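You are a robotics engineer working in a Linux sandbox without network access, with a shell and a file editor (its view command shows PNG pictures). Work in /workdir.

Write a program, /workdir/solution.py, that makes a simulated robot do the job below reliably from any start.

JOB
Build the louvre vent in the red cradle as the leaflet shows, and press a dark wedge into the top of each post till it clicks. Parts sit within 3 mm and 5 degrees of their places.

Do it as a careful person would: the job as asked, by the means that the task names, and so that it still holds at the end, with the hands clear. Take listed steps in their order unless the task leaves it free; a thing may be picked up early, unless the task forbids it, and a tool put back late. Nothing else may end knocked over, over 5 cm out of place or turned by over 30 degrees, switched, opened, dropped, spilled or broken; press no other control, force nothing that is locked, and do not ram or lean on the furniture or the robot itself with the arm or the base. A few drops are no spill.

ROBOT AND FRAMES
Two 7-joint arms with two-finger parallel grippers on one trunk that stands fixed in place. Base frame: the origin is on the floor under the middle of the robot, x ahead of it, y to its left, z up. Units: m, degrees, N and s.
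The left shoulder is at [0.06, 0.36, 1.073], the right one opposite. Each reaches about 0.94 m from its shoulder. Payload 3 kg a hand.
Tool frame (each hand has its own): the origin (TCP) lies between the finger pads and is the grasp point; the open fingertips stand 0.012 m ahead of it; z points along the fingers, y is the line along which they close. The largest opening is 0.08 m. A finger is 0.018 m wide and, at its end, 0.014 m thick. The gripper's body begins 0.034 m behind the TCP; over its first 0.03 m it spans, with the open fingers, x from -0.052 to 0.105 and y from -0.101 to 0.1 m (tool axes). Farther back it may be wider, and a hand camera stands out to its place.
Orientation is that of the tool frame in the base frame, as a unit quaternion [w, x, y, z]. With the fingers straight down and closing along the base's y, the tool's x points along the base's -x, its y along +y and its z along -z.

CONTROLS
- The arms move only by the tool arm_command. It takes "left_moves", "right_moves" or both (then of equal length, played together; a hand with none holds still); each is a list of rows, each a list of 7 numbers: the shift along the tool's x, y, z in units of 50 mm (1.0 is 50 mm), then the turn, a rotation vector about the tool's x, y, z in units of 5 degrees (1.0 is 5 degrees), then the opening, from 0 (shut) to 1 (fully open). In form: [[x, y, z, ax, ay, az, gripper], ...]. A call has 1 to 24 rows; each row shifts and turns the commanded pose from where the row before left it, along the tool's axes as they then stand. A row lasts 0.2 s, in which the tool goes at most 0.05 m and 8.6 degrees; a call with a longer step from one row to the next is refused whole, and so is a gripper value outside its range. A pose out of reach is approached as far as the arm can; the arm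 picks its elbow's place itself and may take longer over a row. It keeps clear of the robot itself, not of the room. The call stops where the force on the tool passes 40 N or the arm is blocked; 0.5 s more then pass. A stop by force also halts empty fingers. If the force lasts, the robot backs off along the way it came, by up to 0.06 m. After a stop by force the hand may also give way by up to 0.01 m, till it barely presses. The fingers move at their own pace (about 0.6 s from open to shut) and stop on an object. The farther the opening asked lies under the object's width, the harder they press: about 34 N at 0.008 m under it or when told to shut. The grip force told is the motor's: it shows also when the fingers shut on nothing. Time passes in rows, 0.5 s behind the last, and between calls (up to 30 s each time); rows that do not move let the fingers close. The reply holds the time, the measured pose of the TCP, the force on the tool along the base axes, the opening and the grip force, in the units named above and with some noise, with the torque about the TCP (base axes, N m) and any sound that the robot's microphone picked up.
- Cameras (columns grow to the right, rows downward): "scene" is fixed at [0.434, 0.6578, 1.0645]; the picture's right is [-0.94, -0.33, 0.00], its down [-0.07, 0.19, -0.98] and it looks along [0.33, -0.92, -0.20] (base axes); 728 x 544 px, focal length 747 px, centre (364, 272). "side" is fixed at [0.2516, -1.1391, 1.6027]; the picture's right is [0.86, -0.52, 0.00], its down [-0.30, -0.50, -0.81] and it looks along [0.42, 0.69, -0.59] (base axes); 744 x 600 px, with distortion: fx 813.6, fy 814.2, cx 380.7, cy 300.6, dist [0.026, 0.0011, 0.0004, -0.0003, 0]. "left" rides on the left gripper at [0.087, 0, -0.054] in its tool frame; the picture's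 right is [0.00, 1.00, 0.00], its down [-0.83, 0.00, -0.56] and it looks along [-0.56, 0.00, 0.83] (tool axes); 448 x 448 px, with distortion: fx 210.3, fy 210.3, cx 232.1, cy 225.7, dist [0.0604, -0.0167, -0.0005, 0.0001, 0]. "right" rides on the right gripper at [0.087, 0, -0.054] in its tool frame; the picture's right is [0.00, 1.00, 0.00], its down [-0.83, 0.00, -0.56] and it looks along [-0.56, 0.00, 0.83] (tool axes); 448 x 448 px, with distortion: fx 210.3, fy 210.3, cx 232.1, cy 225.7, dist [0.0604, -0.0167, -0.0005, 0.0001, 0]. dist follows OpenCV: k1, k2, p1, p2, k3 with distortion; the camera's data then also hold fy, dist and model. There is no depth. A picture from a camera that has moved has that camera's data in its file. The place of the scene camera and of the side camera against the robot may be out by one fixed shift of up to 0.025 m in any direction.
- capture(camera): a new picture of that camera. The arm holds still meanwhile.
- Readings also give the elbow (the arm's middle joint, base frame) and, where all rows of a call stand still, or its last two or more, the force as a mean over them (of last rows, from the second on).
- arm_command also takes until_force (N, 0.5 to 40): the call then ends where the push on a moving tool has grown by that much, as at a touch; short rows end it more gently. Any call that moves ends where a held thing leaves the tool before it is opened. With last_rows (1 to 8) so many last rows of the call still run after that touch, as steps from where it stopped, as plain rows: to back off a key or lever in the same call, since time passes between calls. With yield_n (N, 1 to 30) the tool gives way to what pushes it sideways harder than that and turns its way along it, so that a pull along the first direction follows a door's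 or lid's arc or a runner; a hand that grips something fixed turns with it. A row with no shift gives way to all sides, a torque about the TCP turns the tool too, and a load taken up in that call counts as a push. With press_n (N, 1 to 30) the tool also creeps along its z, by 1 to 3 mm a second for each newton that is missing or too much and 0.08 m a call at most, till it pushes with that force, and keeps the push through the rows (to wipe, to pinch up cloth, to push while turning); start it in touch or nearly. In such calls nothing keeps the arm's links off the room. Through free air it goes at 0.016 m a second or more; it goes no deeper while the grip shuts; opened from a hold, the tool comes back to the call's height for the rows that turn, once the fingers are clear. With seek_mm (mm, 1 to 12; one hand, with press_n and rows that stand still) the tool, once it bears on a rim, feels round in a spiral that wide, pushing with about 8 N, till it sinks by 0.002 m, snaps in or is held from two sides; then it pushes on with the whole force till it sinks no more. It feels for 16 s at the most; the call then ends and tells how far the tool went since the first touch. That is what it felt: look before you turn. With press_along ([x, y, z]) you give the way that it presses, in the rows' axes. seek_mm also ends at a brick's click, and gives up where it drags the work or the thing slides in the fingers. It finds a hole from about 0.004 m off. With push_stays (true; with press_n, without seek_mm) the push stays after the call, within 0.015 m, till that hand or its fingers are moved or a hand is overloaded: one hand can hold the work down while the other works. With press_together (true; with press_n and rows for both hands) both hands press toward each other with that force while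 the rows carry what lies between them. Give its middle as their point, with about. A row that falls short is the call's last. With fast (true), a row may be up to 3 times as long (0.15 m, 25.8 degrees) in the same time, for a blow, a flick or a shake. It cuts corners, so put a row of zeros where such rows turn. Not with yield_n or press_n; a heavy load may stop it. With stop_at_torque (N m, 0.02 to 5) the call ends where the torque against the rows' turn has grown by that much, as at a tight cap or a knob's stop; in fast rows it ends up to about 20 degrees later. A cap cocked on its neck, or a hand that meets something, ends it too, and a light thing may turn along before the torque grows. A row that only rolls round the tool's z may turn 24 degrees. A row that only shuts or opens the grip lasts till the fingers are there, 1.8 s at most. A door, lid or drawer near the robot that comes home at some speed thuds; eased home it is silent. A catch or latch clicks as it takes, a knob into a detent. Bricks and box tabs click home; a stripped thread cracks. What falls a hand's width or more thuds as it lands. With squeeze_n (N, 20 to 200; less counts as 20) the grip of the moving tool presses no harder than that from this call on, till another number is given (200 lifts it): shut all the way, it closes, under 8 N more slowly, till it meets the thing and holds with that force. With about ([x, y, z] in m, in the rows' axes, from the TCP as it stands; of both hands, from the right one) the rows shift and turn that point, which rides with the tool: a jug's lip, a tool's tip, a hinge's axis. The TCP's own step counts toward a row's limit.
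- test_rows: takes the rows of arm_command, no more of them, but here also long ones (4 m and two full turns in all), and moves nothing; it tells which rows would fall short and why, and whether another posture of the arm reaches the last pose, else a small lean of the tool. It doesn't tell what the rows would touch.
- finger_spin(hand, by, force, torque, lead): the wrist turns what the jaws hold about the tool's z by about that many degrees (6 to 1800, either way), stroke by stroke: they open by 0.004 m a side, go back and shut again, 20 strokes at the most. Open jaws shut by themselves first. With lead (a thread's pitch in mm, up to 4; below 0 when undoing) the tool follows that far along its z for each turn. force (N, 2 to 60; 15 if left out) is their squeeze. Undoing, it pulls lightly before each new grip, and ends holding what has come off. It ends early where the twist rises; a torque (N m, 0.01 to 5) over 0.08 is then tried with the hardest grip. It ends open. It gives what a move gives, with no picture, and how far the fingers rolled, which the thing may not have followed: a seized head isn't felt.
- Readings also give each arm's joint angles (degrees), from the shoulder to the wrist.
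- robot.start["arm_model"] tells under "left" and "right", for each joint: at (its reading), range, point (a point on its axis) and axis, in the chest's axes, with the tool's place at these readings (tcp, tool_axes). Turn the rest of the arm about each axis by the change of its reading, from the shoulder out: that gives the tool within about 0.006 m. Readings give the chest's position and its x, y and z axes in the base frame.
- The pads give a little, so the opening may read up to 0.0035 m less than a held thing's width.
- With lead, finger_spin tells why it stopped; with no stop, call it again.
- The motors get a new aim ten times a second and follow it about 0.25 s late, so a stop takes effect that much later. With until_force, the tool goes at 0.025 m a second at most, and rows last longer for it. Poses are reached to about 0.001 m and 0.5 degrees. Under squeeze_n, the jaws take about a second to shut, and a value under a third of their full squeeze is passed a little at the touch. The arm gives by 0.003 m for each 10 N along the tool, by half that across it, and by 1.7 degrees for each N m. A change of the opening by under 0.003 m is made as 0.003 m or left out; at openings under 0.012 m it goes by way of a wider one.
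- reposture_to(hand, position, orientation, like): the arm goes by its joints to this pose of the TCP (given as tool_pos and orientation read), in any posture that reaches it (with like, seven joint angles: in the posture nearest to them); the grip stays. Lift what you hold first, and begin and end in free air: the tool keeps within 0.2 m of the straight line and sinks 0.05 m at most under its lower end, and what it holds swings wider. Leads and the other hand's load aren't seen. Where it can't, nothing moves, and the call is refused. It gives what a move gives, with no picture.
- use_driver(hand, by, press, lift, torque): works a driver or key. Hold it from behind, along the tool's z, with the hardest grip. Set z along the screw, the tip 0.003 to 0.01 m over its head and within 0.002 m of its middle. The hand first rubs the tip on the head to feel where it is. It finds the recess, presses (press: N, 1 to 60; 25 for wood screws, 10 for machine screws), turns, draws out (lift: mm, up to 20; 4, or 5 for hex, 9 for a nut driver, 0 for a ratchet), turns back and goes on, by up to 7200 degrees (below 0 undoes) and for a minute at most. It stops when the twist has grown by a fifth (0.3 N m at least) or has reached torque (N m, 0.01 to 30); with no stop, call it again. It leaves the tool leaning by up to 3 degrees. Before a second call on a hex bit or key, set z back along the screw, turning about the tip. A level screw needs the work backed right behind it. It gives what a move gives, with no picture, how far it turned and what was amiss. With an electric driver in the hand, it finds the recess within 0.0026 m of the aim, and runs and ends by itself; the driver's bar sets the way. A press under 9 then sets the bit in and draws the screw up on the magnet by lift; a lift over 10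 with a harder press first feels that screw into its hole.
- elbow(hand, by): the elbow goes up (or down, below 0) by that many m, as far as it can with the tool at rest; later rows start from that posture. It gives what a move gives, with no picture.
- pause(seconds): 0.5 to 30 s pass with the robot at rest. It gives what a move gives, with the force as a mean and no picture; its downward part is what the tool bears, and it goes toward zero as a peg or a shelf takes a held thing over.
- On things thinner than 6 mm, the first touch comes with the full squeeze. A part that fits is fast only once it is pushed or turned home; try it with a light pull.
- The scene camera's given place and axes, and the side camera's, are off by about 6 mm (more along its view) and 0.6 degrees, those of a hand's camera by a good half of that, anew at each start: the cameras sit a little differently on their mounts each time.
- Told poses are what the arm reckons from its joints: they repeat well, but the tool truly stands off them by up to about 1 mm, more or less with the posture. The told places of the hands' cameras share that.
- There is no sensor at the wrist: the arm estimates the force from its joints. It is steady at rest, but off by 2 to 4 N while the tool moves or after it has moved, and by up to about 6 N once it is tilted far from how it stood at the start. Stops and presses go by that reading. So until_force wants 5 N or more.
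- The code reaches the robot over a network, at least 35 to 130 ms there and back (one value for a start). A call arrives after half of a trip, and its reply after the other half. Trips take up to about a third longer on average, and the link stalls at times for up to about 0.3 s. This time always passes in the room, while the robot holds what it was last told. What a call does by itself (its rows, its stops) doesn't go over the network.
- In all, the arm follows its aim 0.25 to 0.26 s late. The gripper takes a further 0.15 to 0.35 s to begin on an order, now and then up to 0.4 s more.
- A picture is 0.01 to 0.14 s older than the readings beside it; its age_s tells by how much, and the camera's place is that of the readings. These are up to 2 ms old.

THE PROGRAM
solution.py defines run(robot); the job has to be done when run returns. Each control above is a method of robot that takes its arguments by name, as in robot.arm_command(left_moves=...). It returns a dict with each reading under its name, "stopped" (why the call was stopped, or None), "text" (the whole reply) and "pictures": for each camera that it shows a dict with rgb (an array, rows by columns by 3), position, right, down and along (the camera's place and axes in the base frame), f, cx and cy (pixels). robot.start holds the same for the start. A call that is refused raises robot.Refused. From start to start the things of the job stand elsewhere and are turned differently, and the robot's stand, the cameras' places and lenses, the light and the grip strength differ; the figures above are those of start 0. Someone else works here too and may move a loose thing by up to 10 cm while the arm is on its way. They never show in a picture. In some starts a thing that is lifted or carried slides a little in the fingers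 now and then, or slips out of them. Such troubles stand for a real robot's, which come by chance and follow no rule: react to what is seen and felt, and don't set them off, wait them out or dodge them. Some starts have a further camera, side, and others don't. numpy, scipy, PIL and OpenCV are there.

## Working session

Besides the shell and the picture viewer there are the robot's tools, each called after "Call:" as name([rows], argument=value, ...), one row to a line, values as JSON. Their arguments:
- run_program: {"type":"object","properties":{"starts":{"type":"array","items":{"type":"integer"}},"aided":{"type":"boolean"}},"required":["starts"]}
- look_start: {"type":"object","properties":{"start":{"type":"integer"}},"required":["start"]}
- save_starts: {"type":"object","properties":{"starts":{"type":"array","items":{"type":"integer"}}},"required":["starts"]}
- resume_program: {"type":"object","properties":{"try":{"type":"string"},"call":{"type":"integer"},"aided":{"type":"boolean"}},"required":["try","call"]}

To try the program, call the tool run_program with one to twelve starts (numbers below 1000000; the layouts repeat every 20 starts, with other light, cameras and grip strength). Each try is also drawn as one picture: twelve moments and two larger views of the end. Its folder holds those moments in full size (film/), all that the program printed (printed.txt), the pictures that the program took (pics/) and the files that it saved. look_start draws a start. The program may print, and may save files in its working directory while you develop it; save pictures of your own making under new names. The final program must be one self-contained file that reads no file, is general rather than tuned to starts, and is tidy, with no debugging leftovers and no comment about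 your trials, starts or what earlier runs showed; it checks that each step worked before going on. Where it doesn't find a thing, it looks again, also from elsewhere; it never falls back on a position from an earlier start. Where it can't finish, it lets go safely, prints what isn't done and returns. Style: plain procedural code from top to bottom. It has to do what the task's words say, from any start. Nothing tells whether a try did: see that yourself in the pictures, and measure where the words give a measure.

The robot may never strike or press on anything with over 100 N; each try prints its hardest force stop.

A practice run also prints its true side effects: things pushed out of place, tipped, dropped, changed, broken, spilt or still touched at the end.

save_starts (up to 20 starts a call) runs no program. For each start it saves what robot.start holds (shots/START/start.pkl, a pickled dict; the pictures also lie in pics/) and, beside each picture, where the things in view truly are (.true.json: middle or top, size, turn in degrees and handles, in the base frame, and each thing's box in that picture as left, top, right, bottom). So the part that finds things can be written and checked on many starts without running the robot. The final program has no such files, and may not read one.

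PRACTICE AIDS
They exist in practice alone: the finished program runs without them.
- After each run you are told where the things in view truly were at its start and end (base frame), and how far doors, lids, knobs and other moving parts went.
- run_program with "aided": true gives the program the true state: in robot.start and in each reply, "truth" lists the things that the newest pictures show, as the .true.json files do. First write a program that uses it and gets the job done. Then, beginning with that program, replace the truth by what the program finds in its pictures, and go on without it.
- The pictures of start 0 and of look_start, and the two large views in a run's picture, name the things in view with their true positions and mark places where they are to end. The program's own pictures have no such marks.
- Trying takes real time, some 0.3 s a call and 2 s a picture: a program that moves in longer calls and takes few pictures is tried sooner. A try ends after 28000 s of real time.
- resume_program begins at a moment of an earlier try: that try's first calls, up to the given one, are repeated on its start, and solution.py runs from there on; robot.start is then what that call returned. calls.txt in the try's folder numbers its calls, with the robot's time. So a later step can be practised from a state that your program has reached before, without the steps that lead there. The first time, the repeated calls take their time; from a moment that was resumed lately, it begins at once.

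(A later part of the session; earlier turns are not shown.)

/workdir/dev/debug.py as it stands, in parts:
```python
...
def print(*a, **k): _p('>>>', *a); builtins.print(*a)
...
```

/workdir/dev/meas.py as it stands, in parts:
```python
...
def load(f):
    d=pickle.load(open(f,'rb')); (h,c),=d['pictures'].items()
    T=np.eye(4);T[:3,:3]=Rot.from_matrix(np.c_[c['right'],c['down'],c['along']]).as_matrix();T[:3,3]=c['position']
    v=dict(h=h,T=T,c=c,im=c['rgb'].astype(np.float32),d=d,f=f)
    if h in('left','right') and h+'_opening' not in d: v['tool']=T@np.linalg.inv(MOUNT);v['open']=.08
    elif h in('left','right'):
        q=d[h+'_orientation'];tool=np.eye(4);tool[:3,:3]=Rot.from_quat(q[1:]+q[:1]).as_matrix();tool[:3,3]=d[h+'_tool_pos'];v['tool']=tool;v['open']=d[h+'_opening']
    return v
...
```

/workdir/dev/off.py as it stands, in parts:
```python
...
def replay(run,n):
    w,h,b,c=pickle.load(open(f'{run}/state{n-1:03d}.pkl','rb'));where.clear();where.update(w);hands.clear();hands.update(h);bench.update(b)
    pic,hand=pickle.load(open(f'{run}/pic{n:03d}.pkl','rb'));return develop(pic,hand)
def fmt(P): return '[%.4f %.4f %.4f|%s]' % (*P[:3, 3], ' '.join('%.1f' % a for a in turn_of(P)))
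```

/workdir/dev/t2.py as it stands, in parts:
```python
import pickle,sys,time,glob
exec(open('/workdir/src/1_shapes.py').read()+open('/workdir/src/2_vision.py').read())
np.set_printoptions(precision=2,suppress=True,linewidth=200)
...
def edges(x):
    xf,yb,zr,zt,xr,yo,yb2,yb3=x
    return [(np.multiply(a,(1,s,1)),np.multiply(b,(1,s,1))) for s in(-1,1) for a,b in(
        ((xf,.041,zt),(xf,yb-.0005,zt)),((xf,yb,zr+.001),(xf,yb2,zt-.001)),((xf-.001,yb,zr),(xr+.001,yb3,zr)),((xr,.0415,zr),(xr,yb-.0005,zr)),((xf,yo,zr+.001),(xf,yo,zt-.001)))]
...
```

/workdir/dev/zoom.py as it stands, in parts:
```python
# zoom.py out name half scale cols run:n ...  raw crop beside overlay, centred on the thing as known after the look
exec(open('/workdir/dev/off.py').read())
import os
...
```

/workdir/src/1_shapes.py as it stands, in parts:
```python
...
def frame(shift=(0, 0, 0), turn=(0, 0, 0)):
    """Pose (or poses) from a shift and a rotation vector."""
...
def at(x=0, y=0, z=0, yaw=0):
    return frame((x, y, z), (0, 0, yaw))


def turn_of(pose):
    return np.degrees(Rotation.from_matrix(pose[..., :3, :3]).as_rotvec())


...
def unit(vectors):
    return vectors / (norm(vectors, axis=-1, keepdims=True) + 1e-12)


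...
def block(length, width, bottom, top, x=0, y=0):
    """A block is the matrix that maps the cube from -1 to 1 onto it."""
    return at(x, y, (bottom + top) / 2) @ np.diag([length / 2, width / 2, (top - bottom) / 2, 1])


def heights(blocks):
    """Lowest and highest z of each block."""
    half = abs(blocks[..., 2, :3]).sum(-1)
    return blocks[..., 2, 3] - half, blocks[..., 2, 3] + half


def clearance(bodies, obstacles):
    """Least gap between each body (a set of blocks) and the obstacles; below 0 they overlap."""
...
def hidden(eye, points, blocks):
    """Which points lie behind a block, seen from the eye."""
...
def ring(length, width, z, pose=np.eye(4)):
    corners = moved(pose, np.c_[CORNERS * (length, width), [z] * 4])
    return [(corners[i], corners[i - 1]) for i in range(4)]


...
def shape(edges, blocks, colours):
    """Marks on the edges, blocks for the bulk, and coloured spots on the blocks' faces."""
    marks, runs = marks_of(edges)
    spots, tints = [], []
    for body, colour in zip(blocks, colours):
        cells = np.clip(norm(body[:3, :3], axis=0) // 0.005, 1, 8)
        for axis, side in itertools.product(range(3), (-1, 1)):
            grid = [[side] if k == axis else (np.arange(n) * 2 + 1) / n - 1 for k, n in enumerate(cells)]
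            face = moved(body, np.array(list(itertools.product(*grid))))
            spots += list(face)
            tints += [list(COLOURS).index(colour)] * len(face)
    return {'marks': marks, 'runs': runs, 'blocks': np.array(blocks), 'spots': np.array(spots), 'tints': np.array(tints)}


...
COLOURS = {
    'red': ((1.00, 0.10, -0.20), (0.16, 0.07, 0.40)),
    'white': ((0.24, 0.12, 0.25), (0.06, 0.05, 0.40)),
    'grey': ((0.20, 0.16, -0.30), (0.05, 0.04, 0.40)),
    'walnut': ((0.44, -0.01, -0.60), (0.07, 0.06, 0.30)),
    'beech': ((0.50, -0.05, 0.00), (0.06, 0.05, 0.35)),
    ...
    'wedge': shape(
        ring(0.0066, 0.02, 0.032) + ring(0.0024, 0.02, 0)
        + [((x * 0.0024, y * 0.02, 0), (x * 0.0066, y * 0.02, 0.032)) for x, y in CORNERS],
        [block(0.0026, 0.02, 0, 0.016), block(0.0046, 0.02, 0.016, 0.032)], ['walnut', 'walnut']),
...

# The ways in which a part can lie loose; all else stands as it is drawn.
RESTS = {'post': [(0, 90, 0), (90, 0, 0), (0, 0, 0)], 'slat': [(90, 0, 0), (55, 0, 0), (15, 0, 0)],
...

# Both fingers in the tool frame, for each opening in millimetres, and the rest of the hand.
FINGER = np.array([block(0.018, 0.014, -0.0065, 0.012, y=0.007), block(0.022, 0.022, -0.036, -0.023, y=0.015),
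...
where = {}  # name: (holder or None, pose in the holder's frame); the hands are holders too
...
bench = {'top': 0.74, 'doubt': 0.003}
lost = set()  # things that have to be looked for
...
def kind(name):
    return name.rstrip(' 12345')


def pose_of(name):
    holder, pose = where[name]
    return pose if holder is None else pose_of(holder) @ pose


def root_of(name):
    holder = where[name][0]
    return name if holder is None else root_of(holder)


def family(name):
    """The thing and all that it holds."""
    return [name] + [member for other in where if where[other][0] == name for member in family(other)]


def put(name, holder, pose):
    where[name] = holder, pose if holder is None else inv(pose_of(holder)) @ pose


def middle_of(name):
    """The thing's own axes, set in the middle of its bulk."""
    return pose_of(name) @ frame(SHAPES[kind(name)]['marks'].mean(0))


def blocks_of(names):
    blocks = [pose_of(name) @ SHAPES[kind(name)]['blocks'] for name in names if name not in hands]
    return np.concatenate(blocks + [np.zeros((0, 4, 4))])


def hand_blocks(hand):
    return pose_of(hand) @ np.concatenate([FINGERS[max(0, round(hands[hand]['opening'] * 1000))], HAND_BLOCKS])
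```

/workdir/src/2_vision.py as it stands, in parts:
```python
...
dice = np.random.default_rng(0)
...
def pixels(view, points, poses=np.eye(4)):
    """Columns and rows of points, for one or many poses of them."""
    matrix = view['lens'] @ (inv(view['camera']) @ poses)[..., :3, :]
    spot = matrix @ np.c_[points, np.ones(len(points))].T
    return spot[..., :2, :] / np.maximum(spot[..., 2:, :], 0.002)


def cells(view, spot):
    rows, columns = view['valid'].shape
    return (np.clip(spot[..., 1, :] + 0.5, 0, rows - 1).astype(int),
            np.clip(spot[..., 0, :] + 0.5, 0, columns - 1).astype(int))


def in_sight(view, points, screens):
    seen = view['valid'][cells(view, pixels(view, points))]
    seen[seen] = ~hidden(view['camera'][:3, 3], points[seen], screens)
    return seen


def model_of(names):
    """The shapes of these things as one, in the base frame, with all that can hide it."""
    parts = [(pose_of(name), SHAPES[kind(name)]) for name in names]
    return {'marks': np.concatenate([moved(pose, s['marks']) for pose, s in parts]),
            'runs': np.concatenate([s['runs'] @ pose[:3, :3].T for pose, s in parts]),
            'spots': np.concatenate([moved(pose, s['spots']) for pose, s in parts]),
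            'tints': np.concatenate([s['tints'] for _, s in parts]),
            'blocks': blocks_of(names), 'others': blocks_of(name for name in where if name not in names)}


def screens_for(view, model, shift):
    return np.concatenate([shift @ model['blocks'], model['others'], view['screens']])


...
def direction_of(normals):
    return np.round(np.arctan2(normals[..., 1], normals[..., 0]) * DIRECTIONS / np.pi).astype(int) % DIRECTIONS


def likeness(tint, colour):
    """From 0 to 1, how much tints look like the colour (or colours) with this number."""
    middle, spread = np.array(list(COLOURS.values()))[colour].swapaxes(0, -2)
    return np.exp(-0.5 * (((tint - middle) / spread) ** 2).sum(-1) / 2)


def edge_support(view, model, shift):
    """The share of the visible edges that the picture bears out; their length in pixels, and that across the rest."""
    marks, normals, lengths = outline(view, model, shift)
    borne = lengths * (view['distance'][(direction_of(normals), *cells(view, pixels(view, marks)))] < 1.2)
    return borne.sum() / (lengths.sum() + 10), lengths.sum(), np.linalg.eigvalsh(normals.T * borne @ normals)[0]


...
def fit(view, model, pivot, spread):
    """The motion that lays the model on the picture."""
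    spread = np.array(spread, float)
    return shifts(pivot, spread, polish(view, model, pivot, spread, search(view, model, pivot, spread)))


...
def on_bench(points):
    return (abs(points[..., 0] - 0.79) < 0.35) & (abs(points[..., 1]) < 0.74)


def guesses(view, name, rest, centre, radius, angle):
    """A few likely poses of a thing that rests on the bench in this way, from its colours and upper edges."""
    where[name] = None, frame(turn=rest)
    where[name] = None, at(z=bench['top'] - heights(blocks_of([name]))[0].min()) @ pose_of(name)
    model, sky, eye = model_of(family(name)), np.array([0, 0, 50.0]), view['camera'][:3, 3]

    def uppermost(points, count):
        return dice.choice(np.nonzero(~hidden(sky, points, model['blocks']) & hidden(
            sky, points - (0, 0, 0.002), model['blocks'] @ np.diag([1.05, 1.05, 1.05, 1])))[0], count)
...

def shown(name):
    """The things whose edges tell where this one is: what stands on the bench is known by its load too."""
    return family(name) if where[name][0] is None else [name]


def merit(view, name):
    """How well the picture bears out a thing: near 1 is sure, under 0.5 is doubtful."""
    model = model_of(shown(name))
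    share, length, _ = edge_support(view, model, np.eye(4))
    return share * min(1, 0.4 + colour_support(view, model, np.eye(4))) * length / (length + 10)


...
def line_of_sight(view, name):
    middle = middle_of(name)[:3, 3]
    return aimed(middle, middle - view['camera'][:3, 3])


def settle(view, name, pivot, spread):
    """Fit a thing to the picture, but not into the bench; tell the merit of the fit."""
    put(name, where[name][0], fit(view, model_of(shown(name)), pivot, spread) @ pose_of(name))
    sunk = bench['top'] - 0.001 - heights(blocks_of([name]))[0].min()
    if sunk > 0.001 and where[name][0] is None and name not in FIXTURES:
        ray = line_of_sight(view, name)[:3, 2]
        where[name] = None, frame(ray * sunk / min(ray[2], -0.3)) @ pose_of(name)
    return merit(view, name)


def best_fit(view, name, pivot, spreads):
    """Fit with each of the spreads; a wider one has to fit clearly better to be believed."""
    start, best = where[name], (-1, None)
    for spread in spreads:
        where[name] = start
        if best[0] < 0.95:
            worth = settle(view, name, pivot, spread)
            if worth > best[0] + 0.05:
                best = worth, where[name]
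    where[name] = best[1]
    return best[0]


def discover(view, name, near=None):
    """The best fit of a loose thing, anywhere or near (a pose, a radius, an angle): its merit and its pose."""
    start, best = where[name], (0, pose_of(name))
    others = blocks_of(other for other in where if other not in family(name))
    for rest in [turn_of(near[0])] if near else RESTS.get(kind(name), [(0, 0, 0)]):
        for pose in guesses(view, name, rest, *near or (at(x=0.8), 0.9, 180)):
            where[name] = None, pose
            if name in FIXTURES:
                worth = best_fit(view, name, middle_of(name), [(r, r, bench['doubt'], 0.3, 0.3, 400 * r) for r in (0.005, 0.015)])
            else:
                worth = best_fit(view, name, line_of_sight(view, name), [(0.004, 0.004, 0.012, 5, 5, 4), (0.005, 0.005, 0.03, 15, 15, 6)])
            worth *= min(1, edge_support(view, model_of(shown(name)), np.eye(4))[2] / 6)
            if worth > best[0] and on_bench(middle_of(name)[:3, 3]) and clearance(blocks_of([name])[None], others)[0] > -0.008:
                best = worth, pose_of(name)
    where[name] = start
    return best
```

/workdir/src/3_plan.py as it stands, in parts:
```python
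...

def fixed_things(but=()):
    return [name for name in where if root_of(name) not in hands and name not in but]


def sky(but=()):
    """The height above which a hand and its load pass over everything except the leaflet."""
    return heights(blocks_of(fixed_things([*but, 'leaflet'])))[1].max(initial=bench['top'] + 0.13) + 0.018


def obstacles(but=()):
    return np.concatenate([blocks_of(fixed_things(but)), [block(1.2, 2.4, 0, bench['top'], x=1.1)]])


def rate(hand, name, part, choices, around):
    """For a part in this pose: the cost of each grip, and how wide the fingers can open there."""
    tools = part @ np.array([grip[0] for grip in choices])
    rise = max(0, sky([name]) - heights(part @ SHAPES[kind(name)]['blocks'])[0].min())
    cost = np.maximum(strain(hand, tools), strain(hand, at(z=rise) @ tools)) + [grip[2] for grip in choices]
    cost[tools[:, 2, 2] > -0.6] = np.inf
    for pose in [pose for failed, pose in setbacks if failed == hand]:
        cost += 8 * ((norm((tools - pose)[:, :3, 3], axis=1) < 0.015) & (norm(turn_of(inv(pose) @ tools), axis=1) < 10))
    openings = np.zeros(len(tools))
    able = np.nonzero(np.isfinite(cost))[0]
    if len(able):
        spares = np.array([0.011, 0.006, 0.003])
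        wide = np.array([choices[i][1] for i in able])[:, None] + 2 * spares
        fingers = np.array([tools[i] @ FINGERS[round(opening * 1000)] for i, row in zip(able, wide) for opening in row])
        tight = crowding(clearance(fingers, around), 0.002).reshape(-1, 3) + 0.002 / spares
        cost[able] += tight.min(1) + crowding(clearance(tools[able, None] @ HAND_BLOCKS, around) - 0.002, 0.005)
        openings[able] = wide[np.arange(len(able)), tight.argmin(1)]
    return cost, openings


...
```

View /tmp/m.png

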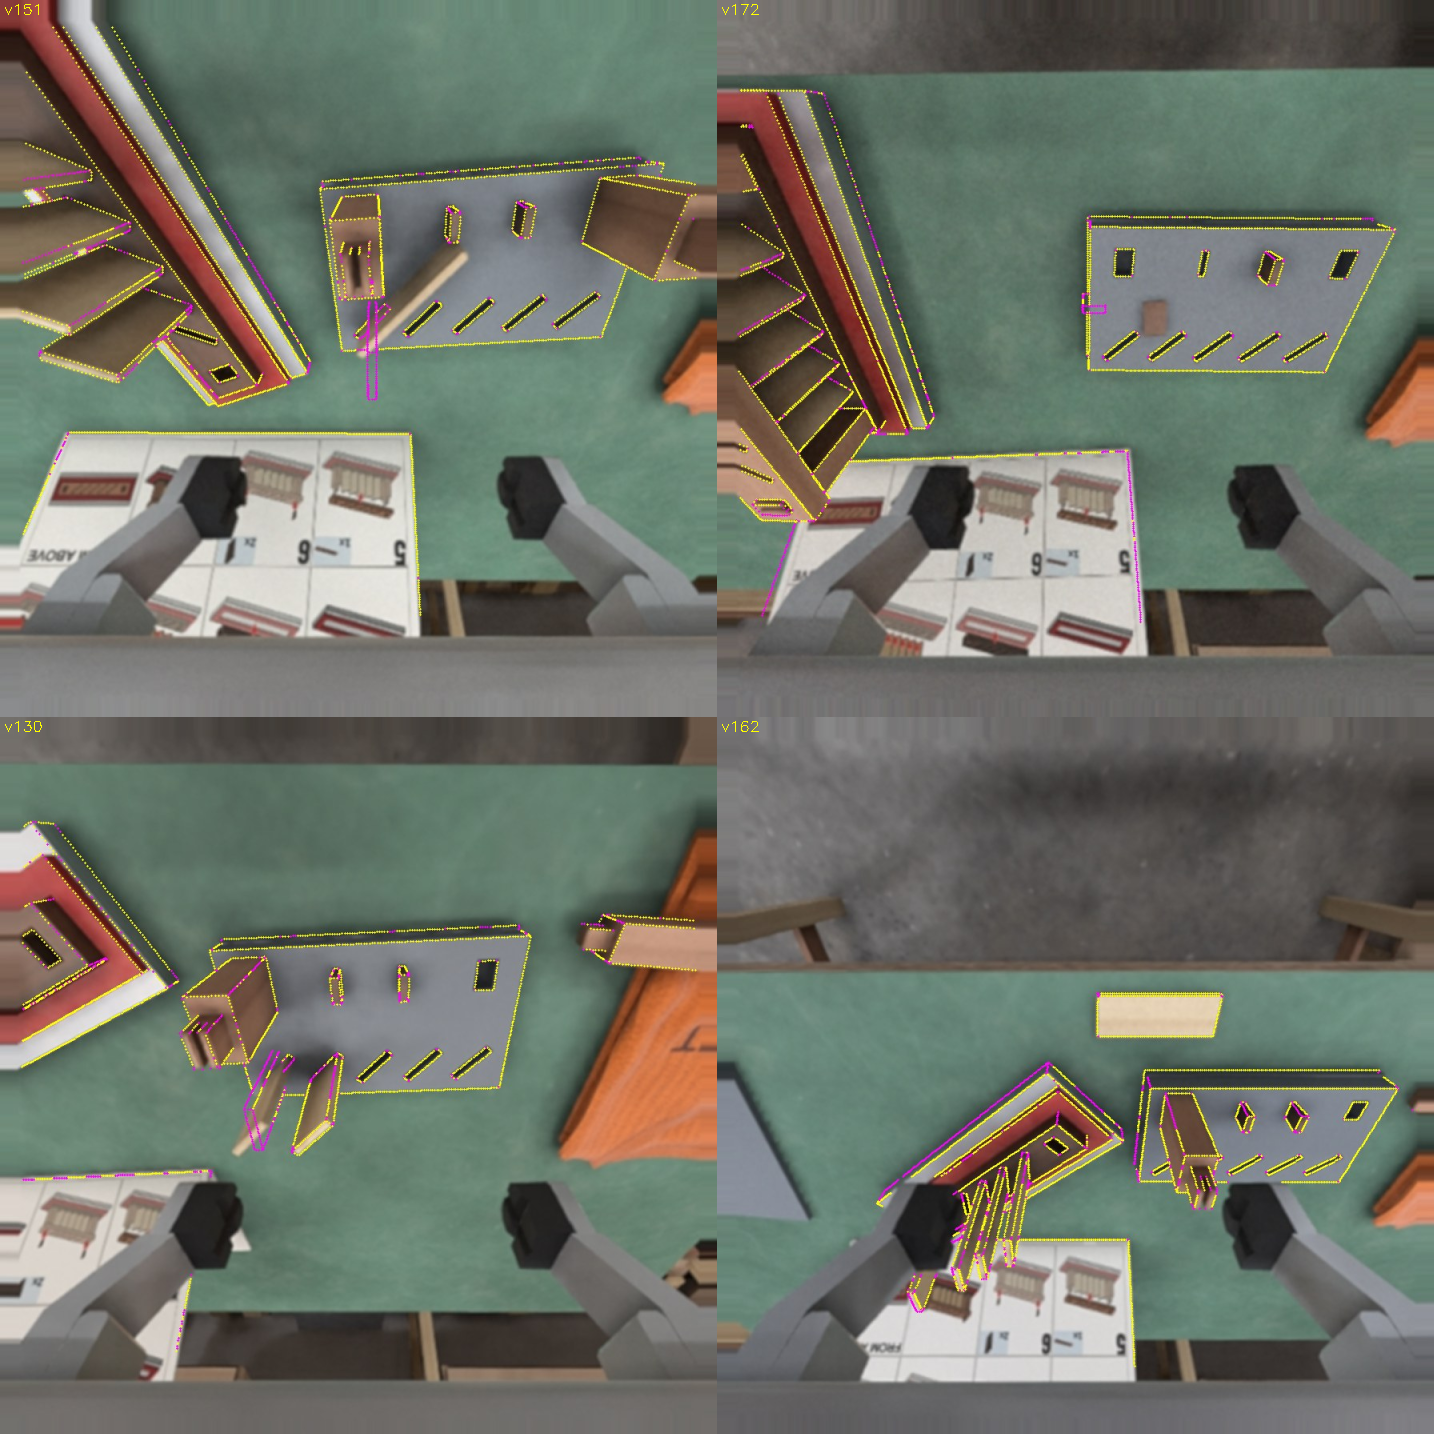

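```bash
cd /workdir && sed -n '174,179p' runs/011_start34/calls.txt | cut -c1-250; python3 - <<'E'
import json,glob
f=glob.glob('/workdir/shots/8/pics/*right*.true.json')[0];d=json.load(open(f));print([k for k in d]);print([t for t in d['things'] if 'rail' in t['name']][:2])
E
grep -h "follow.*err" runs/011*/log.txt | grep -v TOUCH | awk '{s=substr($0,index($0,"[")+1);s=substr(s,1,index(s,"]")-1);n=split(s,a," "); if (a[1]^2+a[2]^2+a[3]^2>49) print}' | cut -c1-170 | head -20
```

```text
174 376.3 s arm_command
175 376.4 s capture
176 377.4 s arm_command
177 378.7 s arm_command
178 387.2 s arm_command
179 387.3 s capture
['time_s', 'things']
[{'name': 'dark bottom rail', 'centre': [0.836, -0.406, 0.762], 'size': [0.27, 0.044, 0.026], 'yaw': 173.0, 'tilt': 0, 'foot_top_z': [0.749, 0.775], 'box': [127, 244, 160, 325]}, {'name': 'light top rail', 'centre': [0.882, -0.54, 0.758], 'size': [0.27, 0.044, 0.02], 'yaw': -2.0, 'tilt': 13, 'foot_top_z': [0.74, 0.775], 'box': [68, 258, 111, 319]}]
    follow 189 left err [-1.2 -0.3 -6.9] [ 0.4  0.5 -0. ] F [-1.2 -1.4  1.9] o 0.0191 
    follow 236 left err [ 1.6 -1.1 21.4] [-0.6 -0.9 -0. ] F [-1.7 -0.5 30.2] o 0.0195 
    follow 238 left err [ -1.8   0.7 -22.3] [ 0.9  1.4 -0. ] F [-1.8 -0.5 -0.5] o 0.0421 
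    follow 246 right err [ 3.1 -2.3 21.7] [ 0.4 -1.  -0. ] F [ 2.2 -5.1 31.6] o 0.0 
    follow 247 right err [ -2.2   2.1 -23.5] [-0.5  0.9  0. ] F [ 1.9 -2.9  0.4] o 0.0 
    follow 177 right err [-1.9 -0.8 35.2] [ 0.1 -0.1  0.1] F [-2.1 -1.3 -1.4] o 0.0194 
    follow 202 right err [ 0.5  0.  24.1] [ 0.2 -0.  -0.1] F [-2.8 -1.   5.4] o 0.0058 stopped in row 12 (right hand): the force on the tool passed its limit at 41 N (the
    follow 209 right err [ 5.9 -0.6 24.6] [-0.2 -1.4 -0. ] F [0.3 0.5 7.1] o 0.0097 stopped in row 12 (right hand): the force on the tool passed its limit at 42 N (the re
```

```bash
cd /workdir && for r in runs/009* runs/01*; do awk -v r=$r '/^PICK/{n=$4 $5; if(n==p) print r, "repick", $2, n; p=n} /^INSERT/{p=""}' $r/log.txt; done | head; for r in runs/009* runs/01*; do grep -h "fit \(cradle\|rack\|bottom rail\|top rail\)" $r/log.txt | awk -v r=$r '{s=substr($0,index($0,"d [")+3);s=substr(s,1,index(s,"]")-1);n=split(s,a," "); if (a[1]^2+a[2]^2>64) print r,$0}' ; done | cut -c1-150 | head -20
cat > /tmp/a.py <<'E'
exec(open('/workdir/dev/off.py').read())
for r,n,nm in (('011_start31',168,'wedge 1'),('011_start30',261,'wedge 1'),('011_start68',193,'wedge 2'),('010_start36',200,'wedge 2'),('010_start36',203,'wedge 2'),('010_start36',217,'wedge 1'),('011_start34',170,'wedge 2'),('011_start34',175,'wedge 2')):
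    v=replay('runs/'+r,n);m=model_of([nm]);s=m['spots'][in_sight(v,m['spots'],screens_for(v,m,np.eye(4)))]
    t=v['tint'][cells(v,pixels(v,s))];print(r,n,len(s),np.median(t,0),t.std(0))
E
python3 /tmp/a.py
```

```text
runs/009_start23 repick 199 post1
runs/009_start25 repick 179 post2
runs/009_start28 repick 148 post1
runs/009_start32 repick 130 post2
runs/009_start32 repick 157 post1
runs/010_start48 repick 147 post1
runs/011_start20 repick 75 slat4
runs/011_start20 repick 253 slat2
runs/011_start26 repick 116 post2
runs/011_start33 repick 130 post1
runs/009_start22      fit cradle      0.96 (e0.97 c0.67 L874) d [ 8.9  0.2 -0.4] mm [ 0.2 -0.   0. ] deg
runs/011_start30      fit rack        0.93 (e0.94 c0.99 L1786) d [9.8 4.6 0.1] mm [ 0.2 -0.1  0.1] deg
011_start31 168 7 [ 0.47 -0.03 -0.59] [0.02 0.03 0.08]
011_start30 261 10 [ 0.46 -0.05 -1.  ] [0.07 0.07 0.22]
011_start68 193 10 [ 0.53 -0.09 -0.67] [0.1  0.09 0.09]
010_start36 200 8 [ 0.5  -0.09 -0.62] [0.16 0.09 0.41]
010_start36 203 5 [ 0.6  -0.1  -1.32] [0.13 0.09 0.73]
010_start36 217 8 [ 0.51 -0.09 -0.99] [0.05 0.06 0.17]
011_start34 170 8 [ 0.56 -0.06 -0.62] [0.12 0.1  0.5 ]
011_start34 175 9 [ 0.5  -0.05 -0.98] [0.14 0.11 0.77]
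```

```bash
cd /workdir && cp -r src /tmp/src_v2 && python3 - <<'E'
def sub(f,a,b):
    s=open(f).read();assert s.count(a)==1,(f,a,s.count(a));open(f,'w').write(s.replace(a,b))
def between(f,a,b,new):
    s=open(f).read();i=s.index(a);j=s.index(b,i) if b else len(s);open(f,'w').write(s[:i]+new+s[j:])
f='src/1_shapes.py'
sub(f,"// 0.005, 1, 8)","// 0.0025, 1, 6)")
sub(f,"'walnut': ((0.44, -0.01, -0.60), (0.07, 0.06, 0.30))","'walnut': ((0.46, -0.03, -0.68), (0.08, 0.06, 0.36))")
sub(f,"ring(0.0066, 0.02, 0.032) + ring(0.0024, 0.02, 0)\n","ring(0.0066, 0.02, 0.032) + ring(0.0024, 0.02, 0) + ring(0.0024, 0.02, 0)[1::2] * 4\n")
between(f,"# The ways in which a part can lie","# Both fingers",'''# The ways in which a small part can lie loose or lean; all else stands as it is drawn.
RESTS = {'post': [(0, 90, 0), (90, 0, 0), (0, 0, 0), (0, 55, 0), (55, 0, 0), (0, 20, 0), (20, 0, 0)],
         'slat': [(90, 0, 0), (0, 90, 0), (65, 0, 0), (40, 0, 0), (15, 0, 0), (0, 55, 0), (0, 20, 0), (79, 33, 33), (33, 79, 33)],
         'wedge': [(0, 86.3, 0), (0, 0, 0), (90, 0, 0), (0, 45, 0)]}
LEVELS = (0, 0, 0.03, 0.03, 0.045, 0.125)  # heights over the bench on which a loose part can come to rest
FIXTURES = ('cradle', 'rack', 'leaflet')  # these stand level on the bench
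DARK = ('bottom rail', 'wedge')

''')
sub(f,'''def put(name''','''def known(but=()):
    return [name for name in where if name not in but and root_of(name) not in lost]


def put(name''')
sub(f,'''def hand_blocks(hand):''','''def fixed_things(but=()):
    return [name for name in known(but) if root_of(name) not in hands]


def obstacles(but=()):
    return np.concatenate([blocks_of(fixed_things(but)), [block(1.2, 2.4, 0, bench['top'], x=1.1)]])


def hand_blocks(hand):''')
f='src/3_plan.py'
between(f,"def fixed_things","def sky","")
between(f,"def obstacles","def rate","")
f='src/2_vision.py'
sub(f,"blocks_of(name for name in where if name not in names)}","blocks_of(known(names))}")
sub(f,'''def in_sight(view''','''def rays_through(view, rows, columns):
    return np.c_[columns, rows, np.ones(len(rows))] @ (view['camera'][:3, :3] @ inv(view['lens'])).T


def in_sight(view''')
between(f,"def guesses(view","def shown",'''def novelty(view, name):
    """For each pixel 1, or less where it shows a known thing that can be taken for this one."""
    doubles = [other for other in known([*family(name), 'cradle', 'rack'])
               if other == 'leaflet' or (kind(other) in DARK) == (kind(name) in DARK)]
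    (rows, columns), eye = np.indices(view['valid'].shape)[:, 2::4, 2::4], view['camera'][:3, 3]
    covered = hidden(eye, eye + 2 * rays_through(view, rows.ravel(), columns.ravel()), blocks_of(doubles))
    return cv2.resize(np.where(covered, 0.3, 1).reshape(rows.shape), view['valid'].shape[::-1])


def guesses(view, alike, name, rest, centre, radius, angle):
    """A few scored poses of a thing that rests in this way, from where its colours show and from its upper edges."""
    where[name] = None, frame(turn=rest)
    where[name] = None, at(z=bench['top'] - heights(blocks_of([name]))[0].min()) @ pose_of(name)
    model, zenith, eye = model_of(family(name)), np.array([0.8, 0, 50]), view['camera'][:3, 3]

    def uppermost(points, count):
        covered = hidden(zenith, points - (0, 0, 0.002), model['blocks'] @ np.diag([1.05, 1.05, 1.05, 1]))
        return dice.choice(np.nonzero(covered & ~hidden(zenith, points, model['blocks']))[0], count)

    some, few = uppermost(model['spots'], 50), uppermost(model['marks'], 70)
    spots, tints, marks, runs = model['spots'][some], model['tints'][some], model['marks'][few], model['runs'][few]
    colour = (np.bincount(tints, minlength=len(COLOURS)) ** 2 / (alike.sum((1, 2)) + 1000)).argmax()
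    seeds = dice.choice(alike[0].size, 200000, p=unit(alike[colour].ravel() + 1e-9) ** 2)
    rays = rays_through(view, *np.unravel_index(seeds, alike[0].shape))
    anchors = spots[dice.choice(np.nonzero(tints == colour)[0], len(seeds))]
    levels = dice.choice([0] if name in FIXTURES else LEVELS, (len(seeds), 1))
    points = eye + rays * (anchors[:, 2:] + levels - eye[2]) / np.minimum(rays[:, 2:], -1e-3)
    keep = np.nonzero(on_bench(points) & (norm(points[:, :2] - centre[:2, 3], axis=1) < radius + 0.15))[0][:40000]
    keep = keep[hidden(zenith, np.c_[points[keep, :2], bench['top'] + levels[keep] - 0.004], obstacles(family(name)))][:16000]
    keep = keep[~hidden(eye, points[keep], np.concatenate([model['others'], view['screens']]))]
    if len(keep) < 10:
        return []
    poses = frame(points[keep], dice.uniform(-angle, angle, (len(keep), 1)) * (0, 0, 1)) @ frame(-anchors[keep])
    size = norm(marks[:, :2], axis=1).max()
    for reach in (4.0, 2.5, 1.5):
        spot = pixels(view, marks, poses)
        along = pixels(view, marks + runs, poses) - spot
        normals = np.stack([along[:, 1], -along[:, 0]], -1)
        off = view['distance'][(direction_of(normals), *cells(view, spot))]
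        match = np.log(0.1 + alike[(tints, *cells(view, pixels(view, spots, poses)))]).mean(1)
        score = (1 / (1 + (off / reach) ** 2)).mean(1) * np.exp(match)
        score *= norm((poses @ pose_of(name) - centre)[:, :2, 3], axis=1) < radius
        good, order, ends = [], np.argsort(-score), poses[:, :2] @ [[0, size], [0, 0], [0, 0], [1, 1]]
        while len(order) and len(good) < reach ** 2 * 4:
            good.append(order[0])
            order = order[norm(ends[order] - ends[order[0]], axis=1).sum(1) > 0.3 * size]
        nudge = dice.normal(size=(60, 3)) * reach * 0.0012
        nudge[0] = 0
        best, poses = poses[good], (poses[good, None] @ frame(nudge * (1, 1, 0), nudge * (0, 0, 60 / size))).reshape(-1, 4, 4)
    return [(worth, pose @ pose_of(name)) for worth, pose in zip(score[good], best) if worth > 0]


''')
between(f,"def settle(view",None,'''def settle(view, name, pivot, spread):
    """Fit a thing to the picture, but not into what it rests on; tell the merit of the fit."""
    put(name, where[name][0], fit(view, model_of(shown(name)), pivot, spread) @ pose_of(name))
    if where[name][0] is None and name not in FIXTURES:
        nearer = frame(np.arange(13)[:, None] * -0.001 * line_of_sight(view, name)[:3, 2])
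        free = clearance(nearer[:, None] @ blocks_of([name]), obstacles(family(name))) > -0.0007
        where[name] = None, nearer[free.argmax()] @ pose_of(name)
    return merit(view, name)


def best_fit(view, name, pivot, spreads):
    """Fit with each of the spreads; a wider one has to fit clearly better to be believed."""
    start, best = where[name], (-1, None)
    for rank, spread in enumerate(spreads):
        where[name] = start
        if best[0] + 0.05 * rank < 1:
            worth = settle(view, name, pivot, spread)
            if worth > best[0] + 0.05 * rank:
                best = worth, where[name]
    where[name] = best[1]
    return best[0]


def discover(view, name, near=None):
    """The best fit of a loose thing, anywhere or near (a pose, a radius, an angle): its merit and its pose."""
    start, best, novel = where[name], (0, pose_of(name)), novelty(view, name)
    alike = np.array([likeness(view['tint'], colour) * view['valid'] * novel for colour in range(len(COLOURS))])
    centre, radius, angle = near or (at(x=0.8), 0.9, 180)
    rests = [turn_of(centre)] if angle < 180 else RESTS.get(kind(name), [(0, 0, 0)])
    poses = [guess for rest in rests for guess in guesses(view, alike, name, rest, centre, radius, angle)]
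    for _, pose in sorted(poses, key=lambda guess: -guess[0])[:8 + len(rests)]:
        where[name] = None, pose
        if name in FIXTURES:
            worth = best_fit(view, name, middle_of(name), [(r, r, bench['doubt'], 0.3, 0.3, 400 * r) for r in (0.005, 0.015)])
        else:
            worth = best_fit(view, name, line_of_sight(view, name), [(0.004, 0.004, 0.012, 5, 5, 4), (0.005, 0.005, 0.03, 15, 15, 6)])
        model = model_of(shown(name))
        worth *= min(1, edge_support(view, model, np.eye(4))[2] / 6) * (1 + novel[cells(view, pixels(view, model['spots']))].mean()) / 2
        if worth > best[0] and on_bench(middle_of(name)[:3, 3]) and clearance(blocks_of([name])[None], obstacles(family(name)))[0] > -0.008:
            best = worth, pose_of(name)
    where[name] = start
    return best
''')
E
cat > /tmp/a.py <<'E'
exec(open('/workdir/dev/off.py').read())
print(turn_of(frame(turn=(90,0,0))@at(yaw=30)),turn_of(frame(turn=(90,0,0))@at(yaw=60)))
ims=[]
import os
for r,nm,ns in (('011_start20','slat 2',(151,154,157)),('011_start24','wedge 2',(172,174,177)),('011_start38','slat 3',(162,167)),('011_start35','rack',(130,))):
    for n in ns:
        if not os.path.exists(f'runs/{r}/pic{n:03d}.pkl'): continue
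        v=replay('runs/'+r,n);lost.clear();lost.add(nm)
        if nm=='rack': lost.add('slat 5')
        t=time.time();w,p=discover(v,nm,(pose_of(nm),.4,85) if nm=='rack' else None);where[nm]=None,p;print(r,n,'%.2f'%w,fmt(middle_of(nm)),np.round(p[:3,2],2),'%.1fs'%(time.time()-t))
E
python3 /tmp/a.py
```

```text
[ 87.75 -23.51  23.51] [ 80.93 -46.72  46.72]
011_start20 151 0.86 [0.7606 0.0060 0.7902|32.7 87.9 -31.3] [ 0.76 -0.65 -0.04] 4.5s
011_start20 154 0.78 [0.7616 0.0063 0.7883|-102.3 39.2 103.2] [-0.74  0.67  0.01] 4.4s
011_start20 157 0.63 [0.7725 -0.0335 0.8161|47.4 -17.7 -39.0] [-0.5  -0.57  0.65] 4.3s
011_start24 172 0.03 [0.8627 -0.2001 0.7849|-0.5 -1.2 124.8] [-0.01 -0.01  1.  ] 1.8s
011_start24 174 0.04 [0.8053 -0.2060 0.8042|-0.0 0.0 -74.0] [ 0. -0.  1.] 1.6s
011_start24 177 0.70 [0.7232 0.1168 0.7709|127.9 10.3 -121.9] [-0.99 -0.12 -0.05] 1.8s
011_start38 162 0.90 [0.6403 0.0128 0.7417|89.8 -0.2 -0.0] [-0. -1.  0.] 4.6s
011_start38 167 0.92 [0.6407 0.0131 0.7420|0.7 -126.7 -127.8] [-0.01  1.    0.01] 4.5s
011_start35 130 0.83 [0.7743 0.2232 0.7576|0.0 0.1 -87.2] [ 0. -0.  1.] 2.2s
```

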